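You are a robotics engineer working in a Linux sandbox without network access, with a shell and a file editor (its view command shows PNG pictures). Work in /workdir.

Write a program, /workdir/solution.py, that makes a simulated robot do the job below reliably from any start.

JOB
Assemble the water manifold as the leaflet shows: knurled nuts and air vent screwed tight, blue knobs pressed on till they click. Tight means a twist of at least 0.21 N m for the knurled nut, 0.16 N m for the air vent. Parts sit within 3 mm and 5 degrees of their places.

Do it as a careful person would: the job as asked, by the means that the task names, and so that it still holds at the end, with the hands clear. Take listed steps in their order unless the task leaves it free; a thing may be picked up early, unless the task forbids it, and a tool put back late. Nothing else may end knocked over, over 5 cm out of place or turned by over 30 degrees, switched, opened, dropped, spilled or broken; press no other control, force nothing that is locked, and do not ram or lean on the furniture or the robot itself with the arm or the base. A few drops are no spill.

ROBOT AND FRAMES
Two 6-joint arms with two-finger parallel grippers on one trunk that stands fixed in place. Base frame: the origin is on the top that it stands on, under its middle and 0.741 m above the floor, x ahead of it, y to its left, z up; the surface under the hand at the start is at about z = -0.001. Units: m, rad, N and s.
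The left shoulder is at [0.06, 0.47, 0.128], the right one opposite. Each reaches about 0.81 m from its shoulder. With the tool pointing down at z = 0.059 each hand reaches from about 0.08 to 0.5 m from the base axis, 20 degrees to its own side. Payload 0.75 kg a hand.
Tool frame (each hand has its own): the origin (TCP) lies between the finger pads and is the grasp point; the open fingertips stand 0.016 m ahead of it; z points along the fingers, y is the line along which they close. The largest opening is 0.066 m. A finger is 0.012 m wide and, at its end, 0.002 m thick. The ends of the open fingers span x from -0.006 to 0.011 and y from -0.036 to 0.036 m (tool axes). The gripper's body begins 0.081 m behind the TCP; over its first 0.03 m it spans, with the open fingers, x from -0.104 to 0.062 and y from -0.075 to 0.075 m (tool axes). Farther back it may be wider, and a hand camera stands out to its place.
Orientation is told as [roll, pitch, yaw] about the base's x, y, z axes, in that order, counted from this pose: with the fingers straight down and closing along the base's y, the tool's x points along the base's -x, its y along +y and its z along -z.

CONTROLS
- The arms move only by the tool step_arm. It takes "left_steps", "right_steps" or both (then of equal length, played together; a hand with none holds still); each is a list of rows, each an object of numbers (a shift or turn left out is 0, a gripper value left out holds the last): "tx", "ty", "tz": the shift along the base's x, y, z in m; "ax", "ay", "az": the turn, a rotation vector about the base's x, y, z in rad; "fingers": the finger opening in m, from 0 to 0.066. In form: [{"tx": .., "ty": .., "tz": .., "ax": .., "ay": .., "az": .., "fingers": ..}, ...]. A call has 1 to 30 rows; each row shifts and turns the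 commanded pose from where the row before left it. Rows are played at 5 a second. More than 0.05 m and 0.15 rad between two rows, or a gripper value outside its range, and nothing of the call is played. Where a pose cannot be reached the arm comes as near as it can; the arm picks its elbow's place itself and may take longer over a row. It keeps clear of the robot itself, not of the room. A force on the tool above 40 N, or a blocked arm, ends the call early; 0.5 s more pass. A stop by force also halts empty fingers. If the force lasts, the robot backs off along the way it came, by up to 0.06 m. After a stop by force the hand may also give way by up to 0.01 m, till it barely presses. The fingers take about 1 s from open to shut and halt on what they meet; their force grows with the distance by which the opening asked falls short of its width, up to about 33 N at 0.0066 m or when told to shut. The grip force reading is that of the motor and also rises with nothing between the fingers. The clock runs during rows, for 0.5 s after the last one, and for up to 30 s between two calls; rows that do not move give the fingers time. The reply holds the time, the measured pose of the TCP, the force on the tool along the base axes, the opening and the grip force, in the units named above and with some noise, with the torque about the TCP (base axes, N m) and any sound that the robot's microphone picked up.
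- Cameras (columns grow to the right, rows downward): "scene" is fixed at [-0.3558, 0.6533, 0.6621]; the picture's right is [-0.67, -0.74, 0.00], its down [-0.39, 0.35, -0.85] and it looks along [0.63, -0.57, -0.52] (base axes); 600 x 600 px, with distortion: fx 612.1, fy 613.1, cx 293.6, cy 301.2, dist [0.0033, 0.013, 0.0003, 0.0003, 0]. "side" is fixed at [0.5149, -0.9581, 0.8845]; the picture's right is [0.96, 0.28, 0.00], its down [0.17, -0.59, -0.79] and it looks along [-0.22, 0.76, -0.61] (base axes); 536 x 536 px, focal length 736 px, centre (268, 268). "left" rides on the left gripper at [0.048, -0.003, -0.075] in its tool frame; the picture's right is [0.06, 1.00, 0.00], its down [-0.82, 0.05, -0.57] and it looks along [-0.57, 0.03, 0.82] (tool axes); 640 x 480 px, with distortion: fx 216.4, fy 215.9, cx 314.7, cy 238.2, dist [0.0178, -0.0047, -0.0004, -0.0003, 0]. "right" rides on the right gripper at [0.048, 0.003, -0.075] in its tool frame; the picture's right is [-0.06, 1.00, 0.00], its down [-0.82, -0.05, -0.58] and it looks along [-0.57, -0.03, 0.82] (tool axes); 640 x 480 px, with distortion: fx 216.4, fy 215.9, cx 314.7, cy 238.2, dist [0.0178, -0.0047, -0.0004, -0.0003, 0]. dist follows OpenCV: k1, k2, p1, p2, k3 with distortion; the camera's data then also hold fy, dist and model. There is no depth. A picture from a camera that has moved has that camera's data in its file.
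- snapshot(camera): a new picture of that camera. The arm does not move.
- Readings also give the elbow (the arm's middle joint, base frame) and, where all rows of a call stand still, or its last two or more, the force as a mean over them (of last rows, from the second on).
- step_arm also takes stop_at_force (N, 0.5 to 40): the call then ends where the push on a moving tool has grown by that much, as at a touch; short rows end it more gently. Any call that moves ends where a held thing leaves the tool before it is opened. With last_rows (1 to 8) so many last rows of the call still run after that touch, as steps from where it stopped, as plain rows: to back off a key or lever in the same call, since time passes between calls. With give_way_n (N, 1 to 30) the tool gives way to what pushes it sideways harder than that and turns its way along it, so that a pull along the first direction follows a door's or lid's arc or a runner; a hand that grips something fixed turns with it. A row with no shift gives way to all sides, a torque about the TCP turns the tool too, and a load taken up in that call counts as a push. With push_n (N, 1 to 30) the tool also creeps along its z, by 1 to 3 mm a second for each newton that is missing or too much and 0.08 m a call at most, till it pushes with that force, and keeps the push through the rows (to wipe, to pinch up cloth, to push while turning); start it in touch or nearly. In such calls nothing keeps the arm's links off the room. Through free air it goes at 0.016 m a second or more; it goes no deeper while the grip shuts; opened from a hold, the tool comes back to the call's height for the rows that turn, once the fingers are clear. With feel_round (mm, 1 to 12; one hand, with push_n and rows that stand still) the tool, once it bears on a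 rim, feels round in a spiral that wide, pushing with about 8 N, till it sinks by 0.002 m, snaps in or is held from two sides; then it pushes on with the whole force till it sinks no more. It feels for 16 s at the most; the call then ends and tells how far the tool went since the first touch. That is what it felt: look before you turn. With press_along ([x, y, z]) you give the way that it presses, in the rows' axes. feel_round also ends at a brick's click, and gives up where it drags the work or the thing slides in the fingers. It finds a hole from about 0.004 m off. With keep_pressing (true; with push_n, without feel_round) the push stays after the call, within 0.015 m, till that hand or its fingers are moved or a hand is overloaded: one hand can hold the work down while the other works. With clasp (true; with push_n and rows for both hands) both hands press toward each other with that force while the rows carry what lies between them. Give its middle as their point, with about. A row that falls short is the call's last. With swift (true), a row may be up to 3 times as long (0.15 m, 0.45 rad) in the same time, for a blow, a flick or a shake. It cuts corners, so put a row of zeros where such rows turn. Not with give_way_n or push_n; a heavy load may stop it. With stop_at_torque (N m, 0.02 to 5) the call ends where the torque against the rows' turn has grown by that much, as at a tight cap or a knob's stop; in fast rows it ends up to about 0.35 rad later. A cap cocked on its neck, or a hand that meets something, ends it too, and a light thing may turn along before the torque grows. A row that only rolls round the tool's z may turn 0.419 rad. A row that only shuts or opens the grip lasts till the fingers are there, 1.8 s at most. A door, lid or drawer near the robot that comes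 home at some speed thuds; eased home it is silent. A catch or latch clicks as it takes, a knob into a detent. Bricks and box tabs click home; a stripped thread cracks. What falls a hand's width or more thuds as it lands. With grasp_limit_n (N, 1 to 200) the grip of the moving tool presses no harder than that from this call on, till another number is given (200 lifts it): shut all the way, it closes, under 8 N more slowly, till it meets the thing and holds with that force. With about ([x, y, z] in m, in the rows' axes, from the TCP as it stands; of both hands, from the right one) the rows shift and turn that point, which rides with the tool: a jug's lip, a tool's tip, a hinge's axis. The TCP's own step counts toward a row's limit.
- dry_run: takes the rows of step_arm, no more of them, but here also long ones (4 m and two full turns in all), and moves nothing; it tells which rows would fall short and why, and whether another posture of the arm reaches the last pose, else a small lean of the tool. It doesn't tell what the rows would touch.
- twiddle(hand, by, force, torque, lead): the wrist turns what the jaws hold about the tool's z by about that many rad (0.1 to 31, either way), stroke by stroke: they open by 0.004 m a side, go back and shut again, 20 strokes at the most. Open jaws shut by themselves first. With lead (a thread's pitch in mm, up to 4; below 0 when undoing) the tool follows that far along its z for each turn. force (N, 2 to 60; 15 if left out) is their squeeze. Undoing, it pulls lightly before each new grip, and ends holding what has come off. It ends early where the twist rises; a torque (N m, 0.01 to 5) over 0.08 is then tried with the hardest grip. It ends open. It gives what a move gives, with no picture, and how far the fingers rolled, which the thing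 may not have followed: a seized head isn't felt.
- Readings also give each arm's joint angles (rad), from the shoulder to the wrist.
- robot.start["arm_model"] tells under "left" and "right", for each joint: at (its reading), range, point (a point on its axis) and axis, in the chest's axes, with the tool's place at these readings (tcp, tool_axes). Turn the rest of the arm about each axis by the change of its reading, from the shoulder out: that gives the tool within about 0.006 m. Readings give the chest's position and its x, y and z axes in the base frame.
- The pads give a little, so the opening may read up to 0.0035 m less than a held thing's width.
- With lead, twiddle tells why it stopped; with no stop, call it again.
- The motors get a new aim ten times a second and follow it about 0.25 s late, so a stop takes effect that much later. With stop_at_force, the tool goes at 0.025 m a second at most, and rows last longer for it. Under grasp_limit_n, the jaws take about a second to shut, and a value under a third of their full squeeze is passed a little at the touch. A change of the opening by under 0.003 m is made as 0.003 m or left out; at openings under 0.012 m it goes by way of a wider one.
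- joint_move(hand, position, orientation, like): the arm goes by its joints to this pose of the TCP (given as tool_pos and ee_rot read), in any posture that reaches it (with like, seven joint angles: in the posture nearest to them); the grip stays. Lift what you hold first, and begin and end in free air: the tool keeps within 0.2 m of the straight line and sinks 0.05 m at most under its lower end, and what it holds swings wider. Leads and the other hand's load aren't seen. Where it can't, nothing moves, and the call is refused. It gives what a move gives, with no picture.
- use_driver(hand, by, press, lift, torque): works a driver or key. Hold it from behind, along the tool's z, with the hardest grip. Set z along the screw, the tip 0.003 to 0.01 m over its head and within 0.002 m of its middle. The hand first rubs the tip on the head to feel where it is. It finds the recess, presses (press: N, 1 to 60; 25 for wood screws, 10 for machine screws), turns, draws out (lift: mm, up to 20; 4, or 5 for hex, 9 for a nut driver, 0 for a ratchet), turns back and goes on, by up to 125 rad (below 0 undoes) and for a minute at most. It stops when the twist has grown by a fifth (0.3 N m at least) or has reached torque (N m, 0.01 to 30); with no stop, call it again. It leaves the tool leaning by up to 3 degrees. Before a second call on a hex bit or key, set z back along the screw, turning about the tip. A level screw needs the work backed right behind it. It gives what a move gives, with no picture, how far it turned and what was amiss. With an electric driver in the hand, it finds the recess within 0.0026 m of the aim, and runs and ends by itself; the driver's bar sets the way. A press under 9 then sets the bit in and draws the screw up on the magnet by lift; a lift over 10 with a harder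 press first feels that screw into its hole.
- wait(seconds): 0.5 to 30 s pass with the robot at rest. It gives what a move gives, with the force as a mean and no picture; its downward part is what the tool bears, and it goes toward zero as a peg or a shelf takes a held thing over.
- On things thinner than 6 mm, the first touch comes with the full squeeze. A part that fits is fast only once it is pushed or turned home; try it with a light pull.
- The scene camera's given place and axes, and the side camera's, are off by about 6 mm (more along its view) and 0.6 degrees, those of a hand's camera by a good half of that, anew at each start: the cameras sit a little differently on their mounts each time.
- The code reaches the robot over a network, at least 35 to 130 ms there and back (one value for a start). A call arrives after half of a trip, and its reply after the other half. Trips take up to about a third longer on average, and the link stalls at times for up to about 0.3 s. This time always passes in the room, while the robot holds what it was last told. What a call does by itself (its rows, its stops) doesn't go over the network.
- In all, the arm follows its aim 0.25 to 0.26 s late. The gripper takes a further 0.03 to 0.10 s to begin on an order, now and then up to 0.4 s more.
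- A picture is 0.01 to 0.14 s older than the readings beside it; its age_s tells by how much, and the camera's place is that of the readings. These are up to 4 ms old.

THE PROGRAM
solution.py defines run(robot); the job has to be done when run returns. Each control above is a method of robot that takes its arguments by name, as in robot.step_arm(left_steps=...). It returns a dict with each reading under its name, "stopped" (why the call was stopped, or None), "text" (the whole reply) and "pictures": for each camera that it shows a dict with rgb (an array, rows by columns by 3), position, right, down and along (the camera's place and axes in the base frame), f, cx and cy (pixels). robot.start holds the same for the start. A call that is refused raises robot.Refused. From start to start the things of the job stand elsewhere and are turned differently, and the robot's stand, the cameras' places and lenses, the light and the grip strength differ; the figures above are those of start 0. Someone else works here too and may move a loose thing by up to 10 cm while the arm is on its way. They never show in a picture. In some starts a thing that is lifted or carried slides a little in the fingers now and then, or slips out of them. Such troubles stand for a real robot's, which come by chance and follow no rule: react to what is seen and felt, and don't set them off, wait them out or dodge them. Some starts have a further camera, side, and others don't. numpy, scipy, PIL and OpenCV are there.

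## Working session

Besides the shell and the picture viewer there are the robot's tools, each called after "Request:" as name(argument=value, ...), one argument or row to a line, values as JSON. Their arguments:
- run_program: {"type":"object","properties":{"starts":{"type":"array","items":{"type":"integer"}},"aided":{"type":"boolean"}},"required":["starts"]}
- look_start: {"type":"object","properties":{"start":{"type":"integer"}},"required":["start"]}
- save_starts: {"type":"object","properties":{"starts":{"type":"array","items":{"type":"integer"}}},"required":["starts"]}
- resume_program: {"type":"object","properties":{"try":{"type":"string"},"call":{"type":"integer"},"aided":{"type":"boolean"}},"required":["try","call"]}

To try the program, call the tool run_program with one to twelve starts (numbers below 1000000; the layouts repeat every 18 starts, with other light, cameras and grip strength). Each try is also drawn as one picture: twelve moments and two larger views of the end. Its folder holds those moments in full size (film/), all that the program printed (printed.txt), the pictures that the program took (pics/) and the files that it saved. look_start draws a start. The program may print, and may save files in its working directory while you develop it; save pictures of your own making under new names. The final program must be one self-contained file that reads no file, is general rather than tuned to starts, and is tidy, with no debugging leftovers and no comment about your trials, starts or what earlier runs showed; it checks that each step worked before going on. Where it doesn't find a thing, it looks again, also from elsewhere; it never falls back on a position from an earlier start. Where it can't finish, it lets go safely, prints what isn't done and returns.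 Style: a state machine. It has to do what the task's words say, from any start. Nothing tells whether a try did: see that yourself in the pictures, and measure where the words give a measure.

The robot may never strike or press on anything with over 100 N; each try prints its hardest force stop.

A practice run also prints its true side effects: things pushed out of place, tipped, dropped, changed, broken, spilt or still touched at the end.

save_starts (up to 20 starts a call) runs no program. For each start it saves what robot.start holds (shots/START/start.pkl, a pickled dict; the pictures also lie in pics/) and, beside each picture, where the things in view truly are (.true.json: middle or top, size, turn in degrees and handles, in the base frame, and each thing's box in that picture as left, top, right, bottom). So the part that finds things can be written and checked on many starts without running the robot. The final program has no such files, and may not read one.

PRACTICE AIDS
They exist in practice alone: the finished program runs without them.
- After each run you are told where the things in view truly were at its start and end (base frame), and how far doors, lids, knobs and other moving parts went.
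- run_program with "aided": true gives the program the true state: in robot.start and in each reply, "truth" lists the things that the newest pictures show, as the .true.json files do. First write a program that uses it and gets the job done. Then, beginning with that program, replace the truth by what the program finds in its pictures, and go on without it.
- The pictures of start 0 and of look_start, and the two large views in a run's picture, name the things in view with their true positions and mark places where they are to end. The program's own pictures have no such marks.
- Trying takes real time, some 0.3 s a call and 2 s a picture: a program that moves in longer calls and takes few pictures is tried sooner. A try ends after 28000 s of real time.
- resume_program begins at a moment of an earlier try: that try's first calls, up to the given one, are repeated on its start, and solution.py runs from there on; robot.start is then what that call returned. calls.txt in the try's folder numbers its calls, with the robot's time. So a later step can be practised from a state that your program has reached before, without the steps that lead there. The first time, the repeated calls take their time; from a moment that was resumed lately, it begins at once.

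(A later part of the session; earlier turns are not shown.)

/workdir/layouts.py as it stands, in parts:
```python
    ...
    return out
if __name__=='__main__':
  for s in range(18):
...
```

View /workdir/v/a.png

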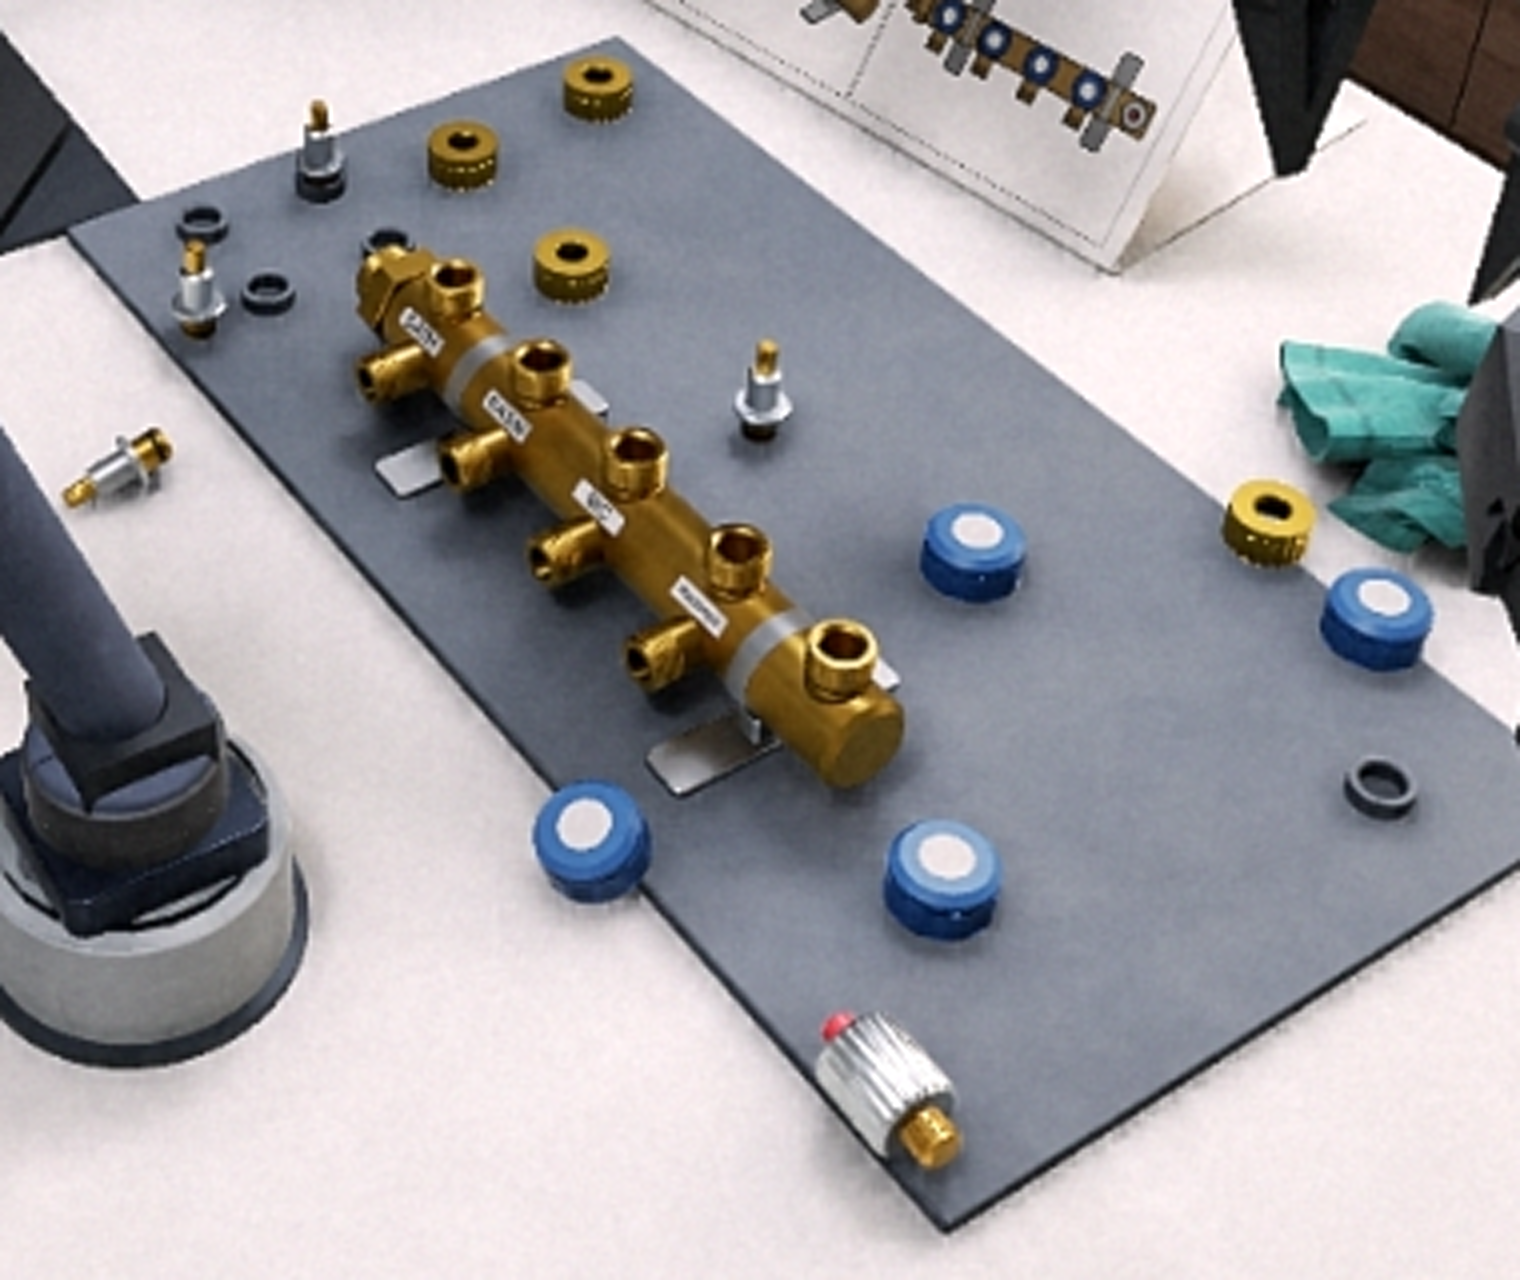

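```bash
cd /workdir; cat > solution.py <<'E'
import numpy as np, time, os, sys, pickle
def show(tag,r):
    print('##',tag,list(r.keys()),list(r.get('pictures',{}).keys()),time.time()); print(r['text'])
def run(robot):
    print(os.getcwd(), os.listdir('.'), [a for a in dir(robot) if not a.startswith('_')])
    print(robot.start.get('truth'))
    r=robot.step_arm(left_steps=[dict(tx=-0.02,ty=-0.02,tz=-0.015)]*6, right_steps=[dict(tx=-0.01,ty=-0.04)]*6); show('move',r)
    r=robot.step_arm(left_steps=[dict()]*3); show('still',r)
    r=robot.step_arm(left_steps=[dict(tx=0.001)]); show('1mm',r)
    r=robot.snapshot(camera='left'); show('snap',r); print(r.get('truth'))
    r=robot.wait(seconds=1); show('wait',r); print(r.get('truth'))
    r=robot.dry_run(left_steps=[dict(tx=0.3),dict(tx=0.5)]); show('dry',r)
    r=robot.step_arm(left_steps=[dict(fingers=0.0)]); show('shut',r)
    r=robot.snapshot(camera='left')
    r=robot.step_arm(left_steps=[dict(fingers=0.03)]); show('30',r)
    r=robot.snapshot(camera='left')
    try:
        r=robot.twiddle(hand='left',by=3.0,lead=1.5,torque=0.25); show('tw',r)
    except robot.Refused as e: print('refused',e)
E
```

```text
(no output)
```

Request:
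run_program(
  starts=[0],
  aided=true,
)

```text
start 0: the program ran to its end; ended at 12 s after 11 calls; force stops 0; side effects: none; picture: runs/003_start0/film.png
truly, at the start (base frame, m): valve insert middle [0.127, 0.173, 0.03], turned 109.0 degrees; valve insert middle [0.133, 0.231, 0.03], turned 121.0 degrees; valve insert middle [0.221, 0.234, 0.03], turned 24.0 degrees; valve insert middle [0.36, 0.173, 0.03], turned -142.0 degrees; knurled nut middle [0.322, 0.239, 0.015], turned -83.0 degrees; valve knob middle [0.177, -0.259, 0.017], turned -93.0 degrees; knurled nut middle [0.377, 0.039, 0.015], turned -35.0 degrees; valve knob middle [0.252, -0.263, 0.017], turned -93.0 degrees; knurled nut middle [0.41, 0.2, 0.015], turned 103.0 degrees; valve knob middle [0.294, 0.051, 0.017], turned 16.0 degrees; knurled nut middle [0.385, -0.047, 0.015], turned 39.0 degrees; valve knob middle [0.322, -0.029, 0.017], turned 38.0 degrees; air vent middle [0.089, -0.209, 0.018], turned -160.0 degrees; water manifold board middle [0.265, -0.019, 0.007], turned -93.0 degrees; manifold bar middle [0.195, -0.016, 0.039], turned -93.0 degrees; water manifold leaflet middle [0.576, 0.218, 0.132], turned -94.0 degrees
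truly, at the end (base frame, m): valve insert middle [0.127, 0.173, 0.03], turned 109.0 degrees; valve insert middle [0.133, 0.231, 0.03], turned 121.0 degrees; valve insert middle [0.221, 0.234, 0.03], turned 24.0 degrees; valve insert middle [0.36, 0.173, 0.03], turned -142.0 degrees; knurled nut middle [0.322, 0.239, 0.015], turned -83.0 degrees; valve knob middle [0.177, -0.259, 0.017], turned -93.0 degrees; knurled nut middle [0.377, 0.039, 0.015], turned -35.0 degrees; valve knob middle [0.252, -0.263, 0.017], turned -93.0 degrees; knurled nut middle [0.41, 0.2, 0.015], turned 103.0 degrees; valve knob middle [0.294, 0.051, 0.017], turned 16.0 degrees; knurled nut middle [0.385, -0.047, 0.015], turned 39.0 degrees; valve knob middle [0.322, -0.029, 0.017], turned 38.0 degrees; air vent middle [0.089, -0.209, 0.018], turned -160.0 degrees; manifold bar middle [0.195, -0.016, 0.039], turned -93.0 degrees; water manifold board middle [0.265, -0.019, 0.007], turned -93.0 degrees; teal t-shirt middle [0.542, -0.208, 0.031], its own corners (two of the hem, then the upper outer ends) [[0.622, -0.208, 0.001], [0.549, -0.212, 0.001], [0.498, -0.107, 0.0], [0.593, -0.288, 0.0]], the middle of its top edge [0.46, -0.181, 0.004], 20% lying open
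_elbow', 'right_tool_pos', 'right_ee_rot', 'right_contact_force', 'right_mean force', 'right_wrist_torque', 'right_width', 'right_gripper_force', 'right_joint angles', 'right_elbow', "left joints allow a turn about the tool's z of", 'chest position', 'chest axes', 'truth', 'pictures'] [] 1799022242.700503
time: 8.9
left_tool_pos: [0.191, 0.0552, 0.1536]
left_ee_rot: [0.017, 0.0, -0.002]
left_contact_force: [-1.0, 4.0, -2.2]
left_mean force: [-1.2, 3.89, -2.12]
left_wrist_torque: [-0.2, 0.02, 0.0]
left_width: 0.0301
left_gripper_force: 0.0
left_joint angles: [1.267, 0.286, 0.0, 1.438, -0.005, 1.435, 1.265]
left_elbow: [0.1019, 0.335, 0.3988]
right_tool_pos: [0.2906, -0.2969, 0.2445]
right_ee_rot: [-0.011, 0.012, 0.0]
right_contact_force: [5.9, 5.2, 4.0]
right_mean force: [5.81, 5.24, 4.25]
right_wrist_torque: [-0.1, 0.09, -0.02]
right_width: 0.0659
right_gripper_force: 0.1
right_joint angles: [0.644, -0.222, 0.0, 1.758, 0.0, 1.623, 0.642]
right_elbow: [0.0539, -0.4751, 0.4341]
left joints allow a turn about the tool's z of: [4.189, -1.745]
chest position: [-0.0001, 0.0001, 0.128]
chest axes: [[1.0, 0.0, 0.0], [0.0, 1.0, 0.0], [0.0, 0.0, 1.0]]
## tw ['stopped', 'text', 'time', 'left_tool_pos', 'left_ee_rot', 'left_contact_force', 'left_mean force', 'left_wrist_torque', 'left_width', 'left_gripper_force', 'left_joint angles', 'left_elbow', 'right_tool_pos', 'right_ee_rot', 'right_contact_force', 'right_mean force', 'right_wrist_torque', 'right_width', 'right_gripper_force', 'right_joint angles', 'right_elbow', 'chest position', 'chest axes', 'fingers rolled', 'strokes', 'truth', 'pictures'] [] 1799022245.2121122
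time: 12.3
left_tool_pos: [0.1901, 0.0553, 0.1535]
left_ee_rot: [0.017, 0.003, 0.0]
left_contact_force: [-1.1, -1.1, 0.9]
left_mean force: [0.03, -0.71, 0.6]
left_wrist_torque: [0.13, -0.01, 0.05]
left_width: 0.0
left_gripper_force: 16.8
left_joint angles: [1.267, 0.286, 0.0, 1.438, 0.0, 1.435, 1.265]
left_elbow: [0.1019, 0.335, 0.3988]
right_tool_pos: [0.2906, -0.2969, 0.2445]
right_ee_rot: [-0.011, 0.012, 0.0]
right_contact_force: [5.7, 4.9, 4.6]
right_mean force: [5.93, 5.14, 4.43]
right_wrist_torque: [-0.11, 0.13, -0.02]
right_width: 0.0659
right_gripper_force: 0.0
right_joint angles: [0.644, -0.222, 0.0, 1.758, 0.0, 1.623, 0.642]
right_elbow: [0.0539, -0.4751, 0.4341]
chest position: [-0.0001, 0.0001, 0.128]
chest axes: [[1.0, 0.0, 0.0], [0.0, 1.0, 0.0], [0.0, 0.0, 1.0]]
fingers rolled: 0.0
strokes: 0
stopped: the jaws are shut, and hold nothing
```

```bash
cd /workdir; ls -R runs/003_start0; cat runs/003_start0/calls.txt; grep -v -E '^(right_|chest)' runs/003_start0/printed.txt | sed -E "s/'(left|right)_[a-z_ ]*', //g" | cut -c1-420 | head -90
```

```text
runs/003_start0:
calls.txt
film
film.png
pics
printed.txt
solution.py

runs/003_start0/film:
00_0s.png
01_0s.png
02_5s.png
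03_5s.png
04_5s.png
05_5s.png
06_12s.png
07_12s.png
08_12s.png
09_12s.png
10_12s.png
11_12s.png

runs/003_start0/pics:
000_left.json
000_left.png
000_right.json
000_right.png
000_scene.json
000_scene.png
000_side.json
000_side.png
004_left.json
004_left.png
009_left.json
009_left.png
011_left.json
011_left.png
1 1.8 s step_arm
2 2.9 s step_arm
3 3.7 s step_arm
4 3.7 s snapshot
5 5.3 s wait
6 5.3 s dry_run
7 6.9 s step_arm
8 7.0 s snapshot
9 8.9 s step_arm
10 9.0 s snapshot
11 12.3 s twiddle
/workdir/runs/003_start0 ['.link', 'solution.py', 'printed.txt', 'pics'] ['Refused', 'start']
[{'name': 'valve insert', 'centre': [0.127, 0.173, 0.03], 'size': [0.022, 0.022, 0.046], 'yaw': 109.0, 'tilt': 0, 'foot_top_z': [0.007, 0.053]}, {'name': 'valve insert', 'centre': [0.133, 0.231, 0.03], 'size': [0.022, 0.022, 0.046], 'yaw': 121.0, 'tilt': 0, 'foot_top_z': [0.007, 0.053]}, {'name': 'valve insert', 'centre': [0.221, 0.234, 0.03], 'size': [0.022, 0.022, 0.046], 'yaw': 24.0, 'tilt': 0, 'foot_top_z': [0.00
## move ['stopped', 'text', 'time', "left joints allow a turn about the tool's z of", "right joints allow a turn about the tool's z of", 'chest position', 'chest axes', 'truth', 'pictures'] [] 1799022237.2921124
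time: 1.8
left_tool_pos: [0.191, 0.0574, 0.1538]
left_ee_rot: [0.019, 0.0, -0.002]
left_contact_force: [-2.2, 9.0, -1.9]
left_wrist_torque: [0.16, 0.06, -0.01]
left_width: 0.0659
left_gripper_force: 0.1
left_joint angles: [1.265, 0.281, 0.0, 1.445, -0.005, 1.435, 1.264]
left_elbow: [0.102, 0.336, 0.4]
left joints allow a turn about the tool's z of: [4.189, -1.745]
right joints allow a turn about the tool's z of: [2.269, -3.665]
## still ['stopped', 'text', 'time', "left joints allow a turn about the tool's z of", 'chest position', 'chest axes', 'truth', 'pictures'] [] 1799022237.9860446
time: 2.9
left_tool_pos: [0.1906, 0.0568, 0.1532]
left_ee_rot: [0.019, 0.0, -0.002]
left_contact_force: [-1.9, 8.3, -1.2]
left_mean force: [-2.4, 8.9, -1.99]
left_wrist_torque: [0.2, 0.08, -0.01]
left_width: 0.0659
left_gripper_force: 0.1
left_joint angles: [1.267, 0.283, 0.0, 1.445, -0.005, 1.433, 1.265]
left_elbow: [0.102, 0.336, 0.4]
left joints allow a turn about the tool's z of: [4.189, -1.745]
## 1mm ['stopped', 'text', 'time', "left joints allow a turn about the tool's z of", 'chest position', 'chest axes', 'truth', 'pictures'] [] 1799022238.4473119
time: 3.7
left_tool_pos: [0.1909, 0.0556, 0.1533]
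left_ee_rot: [0.017, 0.0, -0.002]
left_contact_force: [-2.3, 7.7, -2.0]
left_wrist_torque: [0.09, 0.04, -0.03]
left_width: 0.0659
left_gripper_force: 0.0
left_joint angles: [1.267, 0.284, 0.0, 1.442, -0.005, 1.433, 1.265]
left_elbow: [0.1019, 0.335, 0.3988]
left joints allow a turn about the tool's z of: [4.189, -1.745]
## snap ['stopped', 'text', 'taken', 'truth', 'pictures'] ['left'] 1799022238.9901872
taken
[{'name': 'valve insert', 'centre': [0.127, 0.173, 0.03], 'size': [0.022, 0.022, 0.046], 'yaw': 109.0, 'tilt': 0, 'foot_top_z': [0.007, 0.053]}, {'name': 'valve insert', 'centre': [0.133, 0.231, 0.03], 'size': [0.022, 0.022, 0.046], 'yaw': 121.0, 'tilt': 0, 'foot_top_z': [0.007, 0.053]}, {'name': 'valve insert', 'centre': [0.221, 0.234, 0.03], 'size': [0.022, 0.022, 0.046], 'yaw': 24.0, 'tilt': 0, 'foot_top_z': [0.00
## wait ['stopped', 'text', 'time', 'chest position', 'chest axes', 'truth', 'pictures'] [] 1799022239.845738
time: 5.3
left_tool_pos: [0.1909, 0.0556, 0.1533]
left_ee_rot: [0.017, 0.0, -0.002]
left_contact_force: [-2.7, 7.8, -1.9]
left_mean force: [-2.44, 8.8, -2.2]
left_wrist_torque: [0.08, 0.06, -0.02]
left_width: 0.0659
left_gripper_force: 0.1
left_joint angles: [1.267, 0.284, 0.0, 1.442, -0.005, 1.433, 1.265]
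left_elbow: [0.1019, 0.335, 0.3988]
[{'name': 'valve insert', 'centre': [0.127, 0.173, 0.03], 'size': [0.022, 0.022, 0.046], 'yaw': 109.0, 'tilt': 0, 'foot_top_z': [0.007, 0.053]}, {'name': 'valve insert', 'centre': [0.133, 0.231, 0.03], 'size': [0.022, 0.022, 0.046], 'yaw': 121.0, 'tilt': 0, 'foot_top_z': [0.007, 0.053]}, {'name': 'valve insert', 'centre': [0.221, 0.234, 0.03], 'size': [0.022, 0.022, 0.046], 'yaw': 24.0, 'tilt': 0, 'foot_top_z': [0.00
## dry ['stopped', 'text', 'left hand would fall short', 'truth', 'pictures'] [] 1799022240.1813369
left hand would fall short: row 1, 2 (row 1: the arm is stretched; short by 0.059 m and 0.0 rad; no clear posture reaches the last pose from here)
## shut ['stopped', 'text', 'time', "left joints allow a turn about the tool's z of", 'chest position', 'chest axes', 'truth', 'pictures'] [] 1799022241.0540278
time: 6.9
left_tool_pos: [0.1911, 0.0551, 0.1536]
left_ee_rot: [0.016, 0.0, -0.002]
left_contact_force: [-2.3, 7.4, -1.7]
left_mean force: [-2.23, 8.1, -1.8]
left_wrist_torque: [0.1, 0.06, 0.02]
left_width: 0.0
left_gripper_force: 26.2
left_joint angles: [1.267, 0.286, 0.0, 1.438, -0.005, 1.433, 1.265]
left_elbow: [0.1019, 0.335, 0.3988]
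left joints allow a turn about the tool's z of: [4.189, -1.745]
## 30 ['stopped', 'text', 'time', "left joints allow a turn about the tool's z of", 'chest position', 'chest axes', 'truth', 'pictures'] [] 1799022242.700503
time: 8.9
left_tool_pos: [0.191, 0.0552, 0.1536]
left_ee_rot: [0.017, 0.0, -0.002]
left_contact_force: [-1.0, 4.0, -2.2]
left_mean force: [-1.2, 3.89, -2.12]
left_wrist_torque: [-0.2, 0.02, 0.0]
left_width: 0.0301
left_gripper_force: 0.0
left_joint angles: [1.267, 0.286, 0.0, 1.438, -0.005, 1.435, 1.265]
left_elbow: [0.1019, 0.335, 0.3988]
left joints allow a turn about the tool's z of: [4.189, -1.745]
## tw ['stopped', 'text', 'time', 'chest position', 'chest axes', 'fingers rolled', 'strokes', 'truth', 'pictures'] [] 1799022245.2121122
time: 12.3
left_tool_pos: [0.1901, 0.0553, 0.1535]
left_ee_rot: [0.017, 0.003, 0.0]
left_contact_force: [-1.1, -1.1, 0.9]
left_mean force: [0.03, -0.71, 0.6]
left_wrist_torque: [0.13, -0.01, 0.05]
left_width: 0.0
left_gripper_force: 16.8
left_joint angles: [1.267, 0.286, 0.0, 1.438, 0.0, 1.435, 1.265]
left_elbow: [0.1019, 0.335, 0.3988]
fingers rolled: 0.0
```

```bash
cd /workdir; cat > mont.py <<'E'
#!/usr/bin/env python3
"""mont.py out cols scale [crop=x0,y0,x1,y1] files...  -> labelled montage"""
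import sys,cv2,numpy as np,os
def montage(ims,cols,labels=None):
    h=max(i.shape[0] for i in ims); w=max(i.shape[1] for i in ims)
    rows=(len(ims)+cols-1)//cols
    out=np.zeros((rows*h,cols*w,3),np.uint8)
    for k,i in enumerate(ims):
        y,x=k//cols*h,k%cols*w
        out[y:y+i.shape[0],x:x+i.shape[1]]=i
        if labels:
            cv2.putText(out,labels[k],(x+3,y+13),0,0.45,(0,0,0),3); cv2.putText(out,labels[k],(x+3,y+13),0,0.45,(0,255,255),1)
    return out
if __name__=='__main__':
    out,cols,sc=sys.argv[1],int(sys.argv[2]),float(sys.argv[3]); fs=sys.argv[4:]; crop=None
    if fs[0].startswith('crop='): crop=list(map(int,fs[0][5:].split(','))); fs=fs[1:]
    ims=[]
    for f in fs:
        i=cv2.imread(f)
        if crop: i=i[crop[1]:crop[3],crop[0]:crop[2]]
        ims.append(cv2.resize(i,None,fx=sc,fy=sc,interpolation=cv2.INTER_CUBIC if sc>1 else cv2.INTER_AREA))
    cv2.imwrite(out,montage(ims,cols,[os.path.basename(f)[:-4] for f in fs]))
E
python3 mont.py v/a.png 2 1 runs/003_start0/pics/0{04,09,11}_left.png
```

```text
(no output)
```

View /workdir/v/a.png

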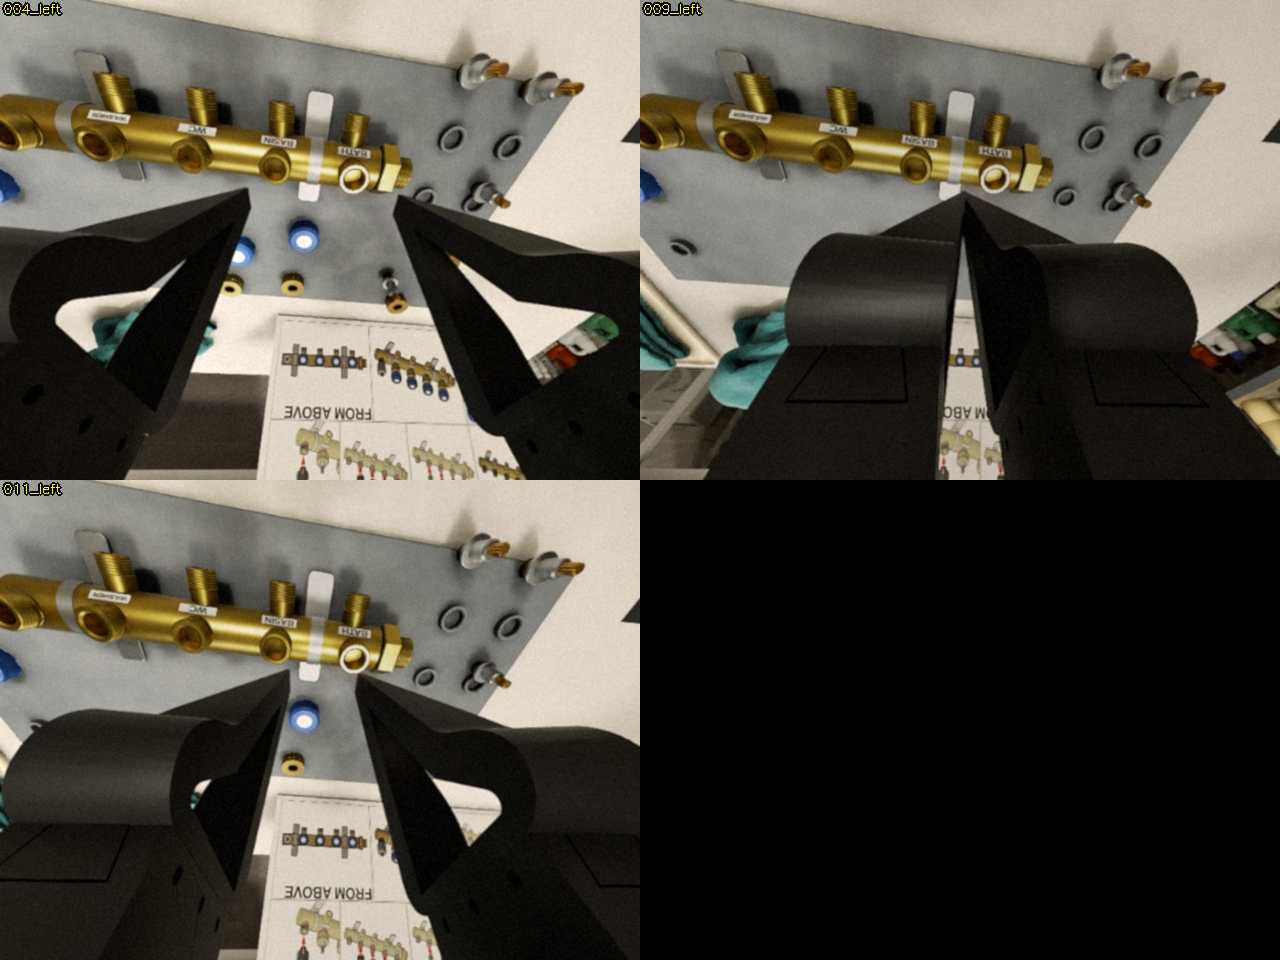

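```bash
cd /workdir; grep -c "'box'" runs/003_start0/printed.txt; mkdir -p exp; cat > devlib.py <<'E'
import numpy as np, pickle, time
from scipy.spatial.transform import Rotation as Rot
R0=np.diag([-1.,1,-1])
class Logged:
    """Wraps the robot and logs all calls (without pixels) to log.pkl."""
    def __init__(s,robot):
        s._r=robot; s.start=robot.start; s.Refused=robot.Refused; s._f=open('log.pkl','wb'); s._n=0; s.last=robot.start
        s._put('start',{},robot.start)
    def _put(s,name,kw,r):
        d={k:v for k,v in r.items() if k!='pictures'}
        d['pictures']={c:{k:v for k,v in p.items() if k!='rgb'} for c,p in r.get('pictures',{}).items()}
        pickle.dump((s._n,name,kw,d),s._f); s._f.flush()
    def note(s,tag,data):
        pickle.dump((s._n,'note',tag,data),s._f); s._f.flush()
    def __getattr__(s,name):
        def call(**kw):
            s._n+=1
            r=getattr(s._r,name)(**kw); s._put(name,kw,r)
            if 'left_tool_pos' in r: s.last=r
            return r
        return call
def pose(r,h): return np.array(r[h+'_tool_pos']),Rot.from_euler('xyz',r[h+'_ee_rot']).as_matrix()@R0
def ori(yaw=0,pitch=0,roll=0): return Rot.from_euler('xyz',[roll,pitch,yaw],degrees=True).as_matrix()@R0
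def rows(d,w,v=0.04,wv=0.14,n=1,**extra):
    n=int(max(n,np.ceil(np.linalg.norm(d)/v),np.ceil(np.linalg.norm(w)/wv)))
    return [dict(zip(['tx','ty','tz','ax','ay','az'],map(float,np.r_[d,w]/n)),**extra) for _ in range(n)]
def goto(rb,h,p,R,still=2,**kw):
    p0,Rc=pose(rb.last,h)
    rs=rows(np.array(p)-p0,Rot.from_matrix(R@Rc.T).as_rotvec())+[{}]*still
    for i in range(0,len(rs),30):
        r=rb.step_arm(**{h+'_steps':rs[i:i+30]},**kw)
        if r['stopped']: print('stopped',r['stopped'])
    return r
def extras(r):
    return {k:v for k,v in r.items() if not k.startswith(('left_','right_','chest')) and 'joints allow' not in k and k not in('text','truth','pictures')}
E
cat > solution.py <<'E'
import sys; sys.path.insert(0,'/workdir')
from devlib import *
def run(robot):
    rb=Logged(robot); rng=np.random.default_rng(int(abs(robot.start['left_tool_pos'][0])*1e4))
    b=[t for t in robot.start['truth'] if t['name']=='water manifold board'][0]
    a=np.radians(b['yaw']+90); Rb=Rot.from_euler('z',a).as_matrix(); pb=np.array(b['centre'])
    park={'left':[0.25,0.40,0.25],'right':[0.25,-0.40,0.25]}
    for h in park: goto(rb,h,park[h],ori())
    for h,sg in (('left',1),('right',-1)):
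        goto(rb,h,pb+Rb@[-0.05,sg*0.1,0.22],ori())
        for k in range(36):
            z=rng.uniform(0.1,0.22) if k%3 else 0.095
            p=pb+Rb@[rng.uniform(-0.1,0.0),sg*rng.uniform(-0.08,0.2),z]
            R=ori(-sg*rng.uniform(-30,120),rng.uniform(-30,40),rng.uniform(-15,15))
            r=goto(rb,h,p,R); print(h,k,np.round((pose(r,h)[0]-p)*1000,1),extras(r))
            rb.snapshot(camera=h)
        goto(rb,h,pose(rb.last,h)[0]+[0,0,0.08],ori())
        goto(rb,h,park[h],ori())
    rb.snapshot(camera='scene')
E
```

```text
0
```

Request:
run_program(
  starts=[0,2,10],
  aided=true,
)

```text
start 0: the program ran to its end; ended at 197 s after 153 calls; force stops 0; side effects: none; picture: runs/004_start0/film.png
truly, at the start (base frame, m): valve insert middle [0.127, 0.173, 0.03], turned 109.0 degrees; valve insert middle [0.133, 0.231, 0.03], turned 121.0 degrees; valve insert middle [0.221, 0.234, 0.03], turned 24.0 degrees; valve insert middle [0.36, 0.173, 0.03], turned -142.0 degrees; knurled nut middle [0.322, 0.239, 0.015], turned -83.0 degrees; valve knob middle [0.177, -0.259, 0.017], turned -93.0 degrees; knurled nut middle [0.377, 0.039, 0.015], turned -35.0 degrees; valve knob middle [0.252, -0.263, 0.017], turned -93.0 degrees; knurled nut middle [0.41, 0.2, 0.015], turned 103.0 degrees; valve knob middle [0.294, 0.051, 0.017], turned 16.0 degrees; knurled nut middle [0.385, -0.047, 0.015], turned 39.0 degrees; valve knob middle [0.322, -0.029, 0.017], turned 38.0 degrees; air vent middle [0.089, -0.209, 0.018], turned -160.0 degrees; water manifold board middle [0.265, -0.019, 0.007], turned -93.0 degrees; manifold bar middle [0.195, -0.016, 0.039], turned -93.0 degrees; water manifold leaflet middle [0.576, 0.218, 0.132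], turned -94.0 degrees
truly, at the end (base frame, m): valve insert middle [0.127, 0.173, 0.03], turned 109.0 degrees; valve insert middle [0.133, 0.231, 0.03], turned 121.0 degrees; valve insert middle [0.221, 0.234, 0.03], turned 24.0 degrees; valve insert middle [0.36, 0.173, 0.03], turned -142.0 degrees; knurled nut middle [0.322, 0.239, 0.015], turned -83.0 degrees; valve knob middle [0.177, -0.259, 0.017], turned -93.0 degrees; knurled nut middle [0.377, 0.039, 0.015], turned -35.0 degrees; valve knob middle [0.252, -0.263, 0.017], turned -93.0 degrees; knurled nut middle [0.41, 0.2, 0.015], turned 103.0 degrees; valve knob middle [0.294, 0.051, 0.017], turned 16.0 degrees; knurled nut middle [0.385, -0.047, 0.015], turned 39.0 degrees; valve knob middle [0.322, -0.029, 0.017], turned 38.0 degrees; air vent middle [0.089, -0.209, 0.018], turned -160.0 degrees; folded teal t-shirt middle [0.49, -0.49, 0.034], turned 88.0 degrees; folded teal t-shirt middle [0.489, -0.484, 0.013], turned 86.0 degrees; linen tray middle [0.49, -0.487, 0.005], turned 87.0 degrees
ped': None, 'time': 108.8}
right 2 [ 1.   1.6 -1.5] {'stopped': None, 'time': 112.1, 'right hand out of reach, approached as far as the arm can': 'row 11 (row 11: joint 5 at its end (1 is at the shoulder); short by 0.004 m and 0.017 rad)'}
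right 3 [-0.3 -1.5 -2.3] {'stopped': None, 'time': 115.1}
right 4 [3.  1.6 3.1] {'stopped': None, 'time': 116.9}
right 5 [ -0.4  -0.5 -11.3] {'stopped': None, 'time': 119.1}
right 6 [-2.4 -0.6 13.5] {'stopped': None, 'time': 120.9}
right 7 [ 3.  -1.6 -4.2] {'stopped': None, 'time': 123.2}
right 8 [ 0.2  5.  -6.9] {'stopped': None, 'time': 125.6}
right 9 [-3.5 -6.1 -3.5] {'stopped': None, 'time': 128.8}
right 10 [-0.9  0.  11.5] {'stopped': None, 'time': 132.0}
right 11 [ 2.6  3.6 -9.6] {'stopped': None, 'time': 135.1}
right 12 [-0.7 -2.5  9.5] {'stopped': None, 'time': 137.7}
right 13 [-2.1 -2.9  2.9] {'stopped': None, 'time': 139.9}
right 14 [ 1.8  0.3 -1.5] {'stopped': None, 'time': 142.7}
right 15 [ -0.7   1.8 -11. ] {'stopped': None, 'time': 144.7}
right 16 [ 0.8 -1.1 -4.8] {'stopped': None, 'time': 147.7}
right 17 [-0.8  6.4 11.5] {'stopped': None, 'time': 150.0}
right 18 [ -0.  -10.2   4.9] {'stopped': None, 'time': 151.8}
right 19 [ 1.   6.3 -4.5] {'stopped': None, 'time': 154.0}
right 20 [-1.1 -0.1 -0.2] {'stopped': None, 'time': 155.8}
right 21 [ 0.5 -0.7 10.6] {'stopped': None, 'time': 158.0}
right 22 [-1.3 -3.  -5.9] {'stopped': None, 'time': 160.4}
right 23 [ 1.4  4.2 -1.9] {'stopped': None, 'time': 163.2}
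right 24 [ 2.4 -5.   0. ] {'stopped': None, 'time': 165.7}
right 25 [-5.3  2.  -4.7] {'stopped': None, 'time': 168.1}
right 26 [  5.9 -44.8 -29.1] {'stopped': None, 'time': 170.1, 'right hand out of reach, approached as far as the arm can': 'row 7 (row 7: joint 5 at its end (1 is at the shoulder); short by 0.007 m and 0.052 rad)'}
right 27 [ 0.3 -0.4  2.6] {'stopped': None, 'time': 173.9}
right 28 [  0.4   3.7 -12.3] {'stopped': None, 'time': 175.7}
right 29 [-15.2 -43.1  -1.7] {'stopped': None, 'time': 177.3, 'right hand out of reach, approached as far as the arm can': 'row 5 (row 5: joint 5 at its end (1 is at the shoulder); short by 0.016 m and 0.07 rad)'}
right 30 [-0.8 -3.3 -6.3] {'stopped': None, 'time': 179.5}
right 31 [-2.5  0.1 11.4] {'stopped': None, 'time': 181.9}
right 32 [ 2.4  2.2 -3.8] {'stopped': None, 'time': 184.6}
right 33 [-1.4 -4.8  3.4] {'stopped': None, 'time': 186.6}
right 34 [-0.3  2.7 -0.4] {'stopped': None, 'time': 188.8}
right 35 [ 2.7  4.3 -8.1] {'stopped': None, 'time': 191.8}

start 2: the program ran to its end; ended at 207 s after 153 calls; force stops 0; side effects: none; picture: runs/004_start2/film.png
truly, at the start (base frame, m): valve insert middle [0.079, 0.154, 0.017], turned 12.0 degrees; valve insert middle [0.163, 0.217, 0.025], turned -41.0 degrees; valve insert middle [0.075, -0.059, 0.003], turned 96.0 degrees; valve insert middle [0.345, 0.059, 0.025], turned 168.0 degrees; knurled nut middle [0.258, 0.271, 0.01], turned -79.0 degrees; valve knob middle [0.202, -0.215, 0.012], turned 128.0 degrees; knurled nut middle [0.398, 0.176, 0.009], turned 24.0 degrees; valve knob middle [0.356, -0.214, 0.012], turned -177.0 degrees; knurled nut middle [0.335, 0.268, 0.01], turned 92.0 degrees; valve knob middle [0.419, 0.09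, 0.01], turned -44.0 degrees; knurled nut middle [0.339, -0.01, 0.01], turned 151.0 degrees; valve knob middle [0.273, 0.117, 0.012], turned -122.0 degrees; air vent middle [0.403, -0.199, 0.029], turned -79.0 degrees; manifold bar middle [0.203, 0.009, 0.034], turned -79.0 degrees; water manifold board middle [0.271, 0.024, 0.002], turned -79.0 degrees; water manifold leaflet middle [0.551, 0.276, 0.127], turned -79.0 degrees
truly, at the end (base frame, m): valve insert middle [0.079, 0.154, 0.017], turned 12.0 degrees; valve insert middle [0.163, 0.217, 0.025], turned -41.0 degrees; valve insert middle [0.075, -0.059, 0.003], turned 96.0 degrees; valve insert middle [0.345, 0.059, 0.025], turned 168.0 degrees; knurled nut middle [0.258, 0.271, 0.01], turned -79.0 degrees; valve knob middle [0.202, -0.215, 0.012], turned 128.0 degrees; knurled nut middle [0.398, 0.176, 0.009], turned 24.0 degrees; valve knob middle [0.356, -0.214, 0.012], turned -177.0 degrees; knurled nut middle [0.335, 0.268, 0.01], turned 92.0 degrees; valve knob middle [0.419, 0.09, 0.01], turned -44.0 degrees; knurled nut middle [0.339, -0.01, 0.01], turned 151.0 degrees; valve knob middle [0.273, 0.117, 0.012], turned -122.0 degrees; air vent middle [0.403, -0.199, 0.029], turned -79.0 degrees; water manifold leaflet middle [0.551, 0.276, 0.127], turned -79.0 degrees; folded teal t-shirt middle [0.606, -0.376, 0.029], turned 102.0 degrees; folded teal t-shirt middle [0.604, -0.371, 0.008], turned 100.0 degrees
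d': None, 'time': 118.1}
right 7 [1.3 2.8 0.2] {'stopped': None, 'time': 120.7}
right 8 [-3.8 -4.8  8.4] {'stopped': None, 'time': 124.2}
right 9 [0.4 0.4 1.1] {'stopped': None, 'time': 128.4}
right 10 [ 5.5  0.9 -5.4] {'stopped': None, 'time': 132.7}
right 11 [-2.7  6.7 -7.1] {'stopped': None, 'time': 135.2}
right 12 [ 1.1 -5.2  5.2] {'stopped': None, 'time': 137.7}
right 13 [-1.3 -4.2  5.1] {'stopped': None, 'time': 140.7}
right 14 [-2.2  4.8  1.3] {'stopped': None, 'time': 143.9}
right 15 [ 10.3 -59.4  65. ] {'stopped': None, 'time': 145.1, 'right hand out of reach, approached as far as the arm can': 'row 2 (row 2: joint 5 at its end (1 is at the shoulder); short by 0.004 m and 0.052 rad)'}
right 16 [ 2.7  2.5 -4.9] {'stopped': None, 'time': 149.1}
right 17 [-0.6 -3.3 10.3] {'stopped': None, 'time': 151.7}
right 18 [-1.  -3.5 -7.4] {'stopped': None, 'time': 154.0}
right 19 [ -5.3   8.8 -37.7] {'stopped': None, 'time': 155.4, 'right hand out of reach, approached as far as the arm can': 'row 3 (row 3: the arm is stretched; short by 0.009 m and 0.052 rad)'}
right 20 [ 1.3  3.7 -6.4] {'stopped': None, 'time': 157.8}
right 21 [-0.  -8.1 10.1] {'stopped': None, 'time': 159.8}
right 22 [ -1.8   3.8 -11.3] {'stopped': None, 'time': 163.0}
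right 23 [ 1.5  3.4 17.1] {'stopped': None, 'time': 165.8}
right 24 [  2.2  -4.7 -19.3] {'stopped': None, 'time': 170.4}
right 25 [-0.3  5.1  5. ] {'stopped': None, 'time': 172.8}
right 26 [-3.5 -5.6 10. ] {'stopped': None, 'time': 175.2}
right 27 [ 45.1 -88.1  43.5] {'stopped': None, 'time': 177.2, 'right hand out of reach, approached as far as the arm can': 'row 5 (row 5: joint 5 at its end (1 is at the shoulder); short by 0.004 m and 0.035 rad)'}
right 28 [-2.   0.5 -7.5] {'stopped': None, 'time': 180.2}
right 29 [  5.  -12.6   3.9] {'stopped': None, 'time': 182.8, 'right hand out of reach, approached as far as the arm can': 'row 9 (row 9: joint 5 at its end (1 is at the shoulder); short by 0.011 m and 0.122 rad)'}
right 30 [ -0.9   0.6 -10.3] {'stopped': None, 'time': 185.0}
right 31 [ 4.  -1.4 10.7] {'stopped': None, 'time': 188.4}
right 32 [ -3.3   4.8 -10.8] {'stopped': None, 'time': 192.6}
right 33 [ 1.9 -6.1 11.8] {'stopped': None, 'time': 194.6}
right 34 [-3.8  4.6 -9.1] {'stopped': None, 'time': 197.8}
right 35 [ -1.8 -44.9 -23.3] {'stopped': None, 'time': 200.7, 'right hand out of reach, approached as far as the arm can': 'row 10 (row 10: joint 5 at its end (1 is at the shoulder); short by 0.012 m and 0.105 rad)'}

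start 10: the program ran to its end; ended at 202 s after 153 calls; force stops 0; side effects: none; picture: runs/004_start10/film.png
truly, at the start (base frame, m): valve insert middle [0.081, 0.2, 0.004], turned -38.0 degrees; valve insert middle [0.148, 0.262, 0.026], turned 96.0 degrees; valve insert middle [0.24, 0.329, 0.026], turned -87.0 degrees; valve insert middle [0.314, 0.094, 0.026], turned -109.0 degrees; knurled nut middle [0.303, 0.31, 0.011], turned -123.0 degrees; valve knob middle [0.141, -0.052, 0.01], turned -173.0 degrees; knurled nut middle [0.447, -0.05, 0.011], turned -89.0 degrees; valve knob middle [0.231, -0.124, 0.013], turned -43.0 degrees; knurled nut middle [0.385, 0.326, 0.011], turned -87.0 degrees; valve knob middle [0.445, -0.108, 0.013], turned -17.0 degrees; knurled nut middle [0.302, 0.216, 0.011], turned -140.0 degrees; valve knob middle [0.339, -0.008, 0.013], turned 36.0 degrees; air vent middle [0.163, -0.182, 0.018], turned -124.0 degrees; manifold bar middle [0.222, 0.072, 0.035], turned -87.0 degrees; water manifold board middle [0.292, 0.076, 0.003], turned -87.0 degrees; water manifold leaflet middle [0.57, 0.334, 0.128], turned -80.0 degrees
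truly, at the end (base frame, m): valve insert middle [0.081, 0.2, 0.004], turned -38.0 degrees; valve insert middle [0.148, 0.262, 0.026], turned 96.0 degrees; valve insert middle [0.24, 0.329, 0.026], turned -87.0 degrees; valve insert middle [0.314, 0.094, 0.026], turned -109.0 degrees; knurled nut middle [0.303, 0.31, 0.011], turned -123.0 degrees; valve knob middle [0.141, -0.052, 0.01], turned -173.0 degrees; knurled nut middle [0.447, -0.05, 0.011], turned -89.0 degrees; valve knob middle [0.231, -0.124, 0.013], turned -43.0 degrees; knurled nut middle [0.385, 0.326, 0.011], turned -87.0 degrees; valve knob middle [0.445, -0.108, 0.013], turned -17.0 degrees; knurled nut middle [0.302, 0.216, 0.011], turned -140.0 degrees; valve knob middle [0.339, -0.008, 0.013], turned 36.0 degrees; air vent middle [0.163, -0.182, 0.018], turned -124.0 degrees; water manifold leaflet middle [0.57, 0.334, 0.128], turned -80.0 degrees; folded teal t-shirt middle [0.565, -0.369, 0.03], turned 94.0 degrees; folded teal t-shirt middle [0.563, -0.364, 0.009], turned 92.0 degrees
right 8 [ -2.3  -0.3 -18.7] {'stopped': None, 'time': 126.8}
right 9 [ 14.8 -45.   18.4] {'stopped': None, 'time': 128.3, 'right hand out of reach, approached as far as the arm can': 'row 4 (row 4: the arm is stretched; short by 0.009 m and 0.122 rad)'}
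right 10 [-0.9  3.  -9.7] {'stopped': None, 'time': 130.4}
right 11 [4.1 0.7 2.9] {'stopped': None, 'time': 134.1}
right 12 [ -9.4 -90.1  65.3] {'stopped': None, 'time': 135.8, 'right hand out of reach, approached as far as the arm can': 'row 5 (row 5: joint 5 at its end (1 is at the shoulder); short by 0.009 m and 0.052 rad)'}
right 13 [ 12.7 -42.1  -4.9] {'stopped': None, 'time': 136.8, 'right hand out of reach, approached as far as the arm can': 'row 2 (row 2: joint 5 at its end (1 is at the shoulder); short by 0.01 m and 0.035 rad)'}
right 14 [  0.3   3.2 -14.4] {'stopped': None, 'time': 139.7}
right 15 [-1.  -2.8  8.7] {'stopped': None, 'time': 143.4}
right 16 [1.2 0.8 0.2] {'stopped': None, 'time': 145.7}
right 17 [-0.7 -4.7  4.7] {'stopped': None, 'time': 147.4}
right 18 [-0.1  0.5  1.5] {'stopped': None, 'time': 149.5}
right 19 [-1.8  6.8 -7.9] {'stopped': None, 'time': 152.8}
right 20 [ -4.4 -92.3  39.6] {'stopped': None, 'time': 154.8, 'right hand out of reach, approached as far as the arm can': 'row 7 (row 7: the arm is stretched; short by 0.004 m and 0.035 rad)'}
right 21 [ 0.1 -2.7 -2.5] {'stopped': None, 'time': 157.5}
right 22 [ 2.5  4.7 -7.1] {'stopped': None, 'time': 159.4}
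right 23 [-1.3 -3.8 11.1] {'stopped': None, 'time': 162.9}
right 24 [  7.  -30.3  14.3] {'stopped': None, 'time': 164.4, 'right hand out of reach, approached as far as the arm can': 'row 4 (row 4: the arm is stretched; short by 0.011 m and 0.052 rad)'}
right 25 [ -0.9   0.2 -11.7] {'stopped': None, 'time': 167.3}
right 26 [0.9 1.8 5. ] {'stopped': None, 'time': 169.6}
right 27 [-0.5 -4.1  7.1] {'stopped': None, 'time': 172.7}
right 28 [ -0.9  -2.1 -11.5] {'stopped': None, 'time': 174.6}
right 29 [ 3.9  4.5 11.8] {'stopped': None, 'time': 177.3}
right 30 [-1.6 -1.6 -7.2] {'stopped': None, 'time': 180.2}
right 31 [ 1.5 -1.1  8.7] {'stopped': None, 'time': 184.9}
right 32 [-2.9 -1.7 -0.3] {'stopped': None, 'time': 188.9}
right 33 [1.  1.1 0.2] {'stopped': None, 'time': 192.4}
right 34 [  7.5 -62.3 -43.3] {'stopped': None, 'time': 194.5, 'right hand out of reach, approached as far as the arm can': 'row 7 (row 7: the arm is stretched; short by 0.011 m and 0.07 rad)'}
right 35 [-1.9  4.6 -8.2] {'stopped': None, 'time': 196.8}
```

```bash
cd /workdir; ls runs/004_start10/pics | head -12; python3 mont.py v/a.png 3 1 $(ls runs/004_start10/pics/*_left.png | sed -n '2p;5p;8p;11p') $(ls runs/004_start2/pics/*_right.png | sed -n '2p;5p;8p;11p;14p')
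```

```text
000_left.json
000_left.png
000_right.json
000_right.png
000_scene.json
000_scene.png
000_side.json
000_side.png
006_left.json
006_left.png
009_left.json
009_left.png
```

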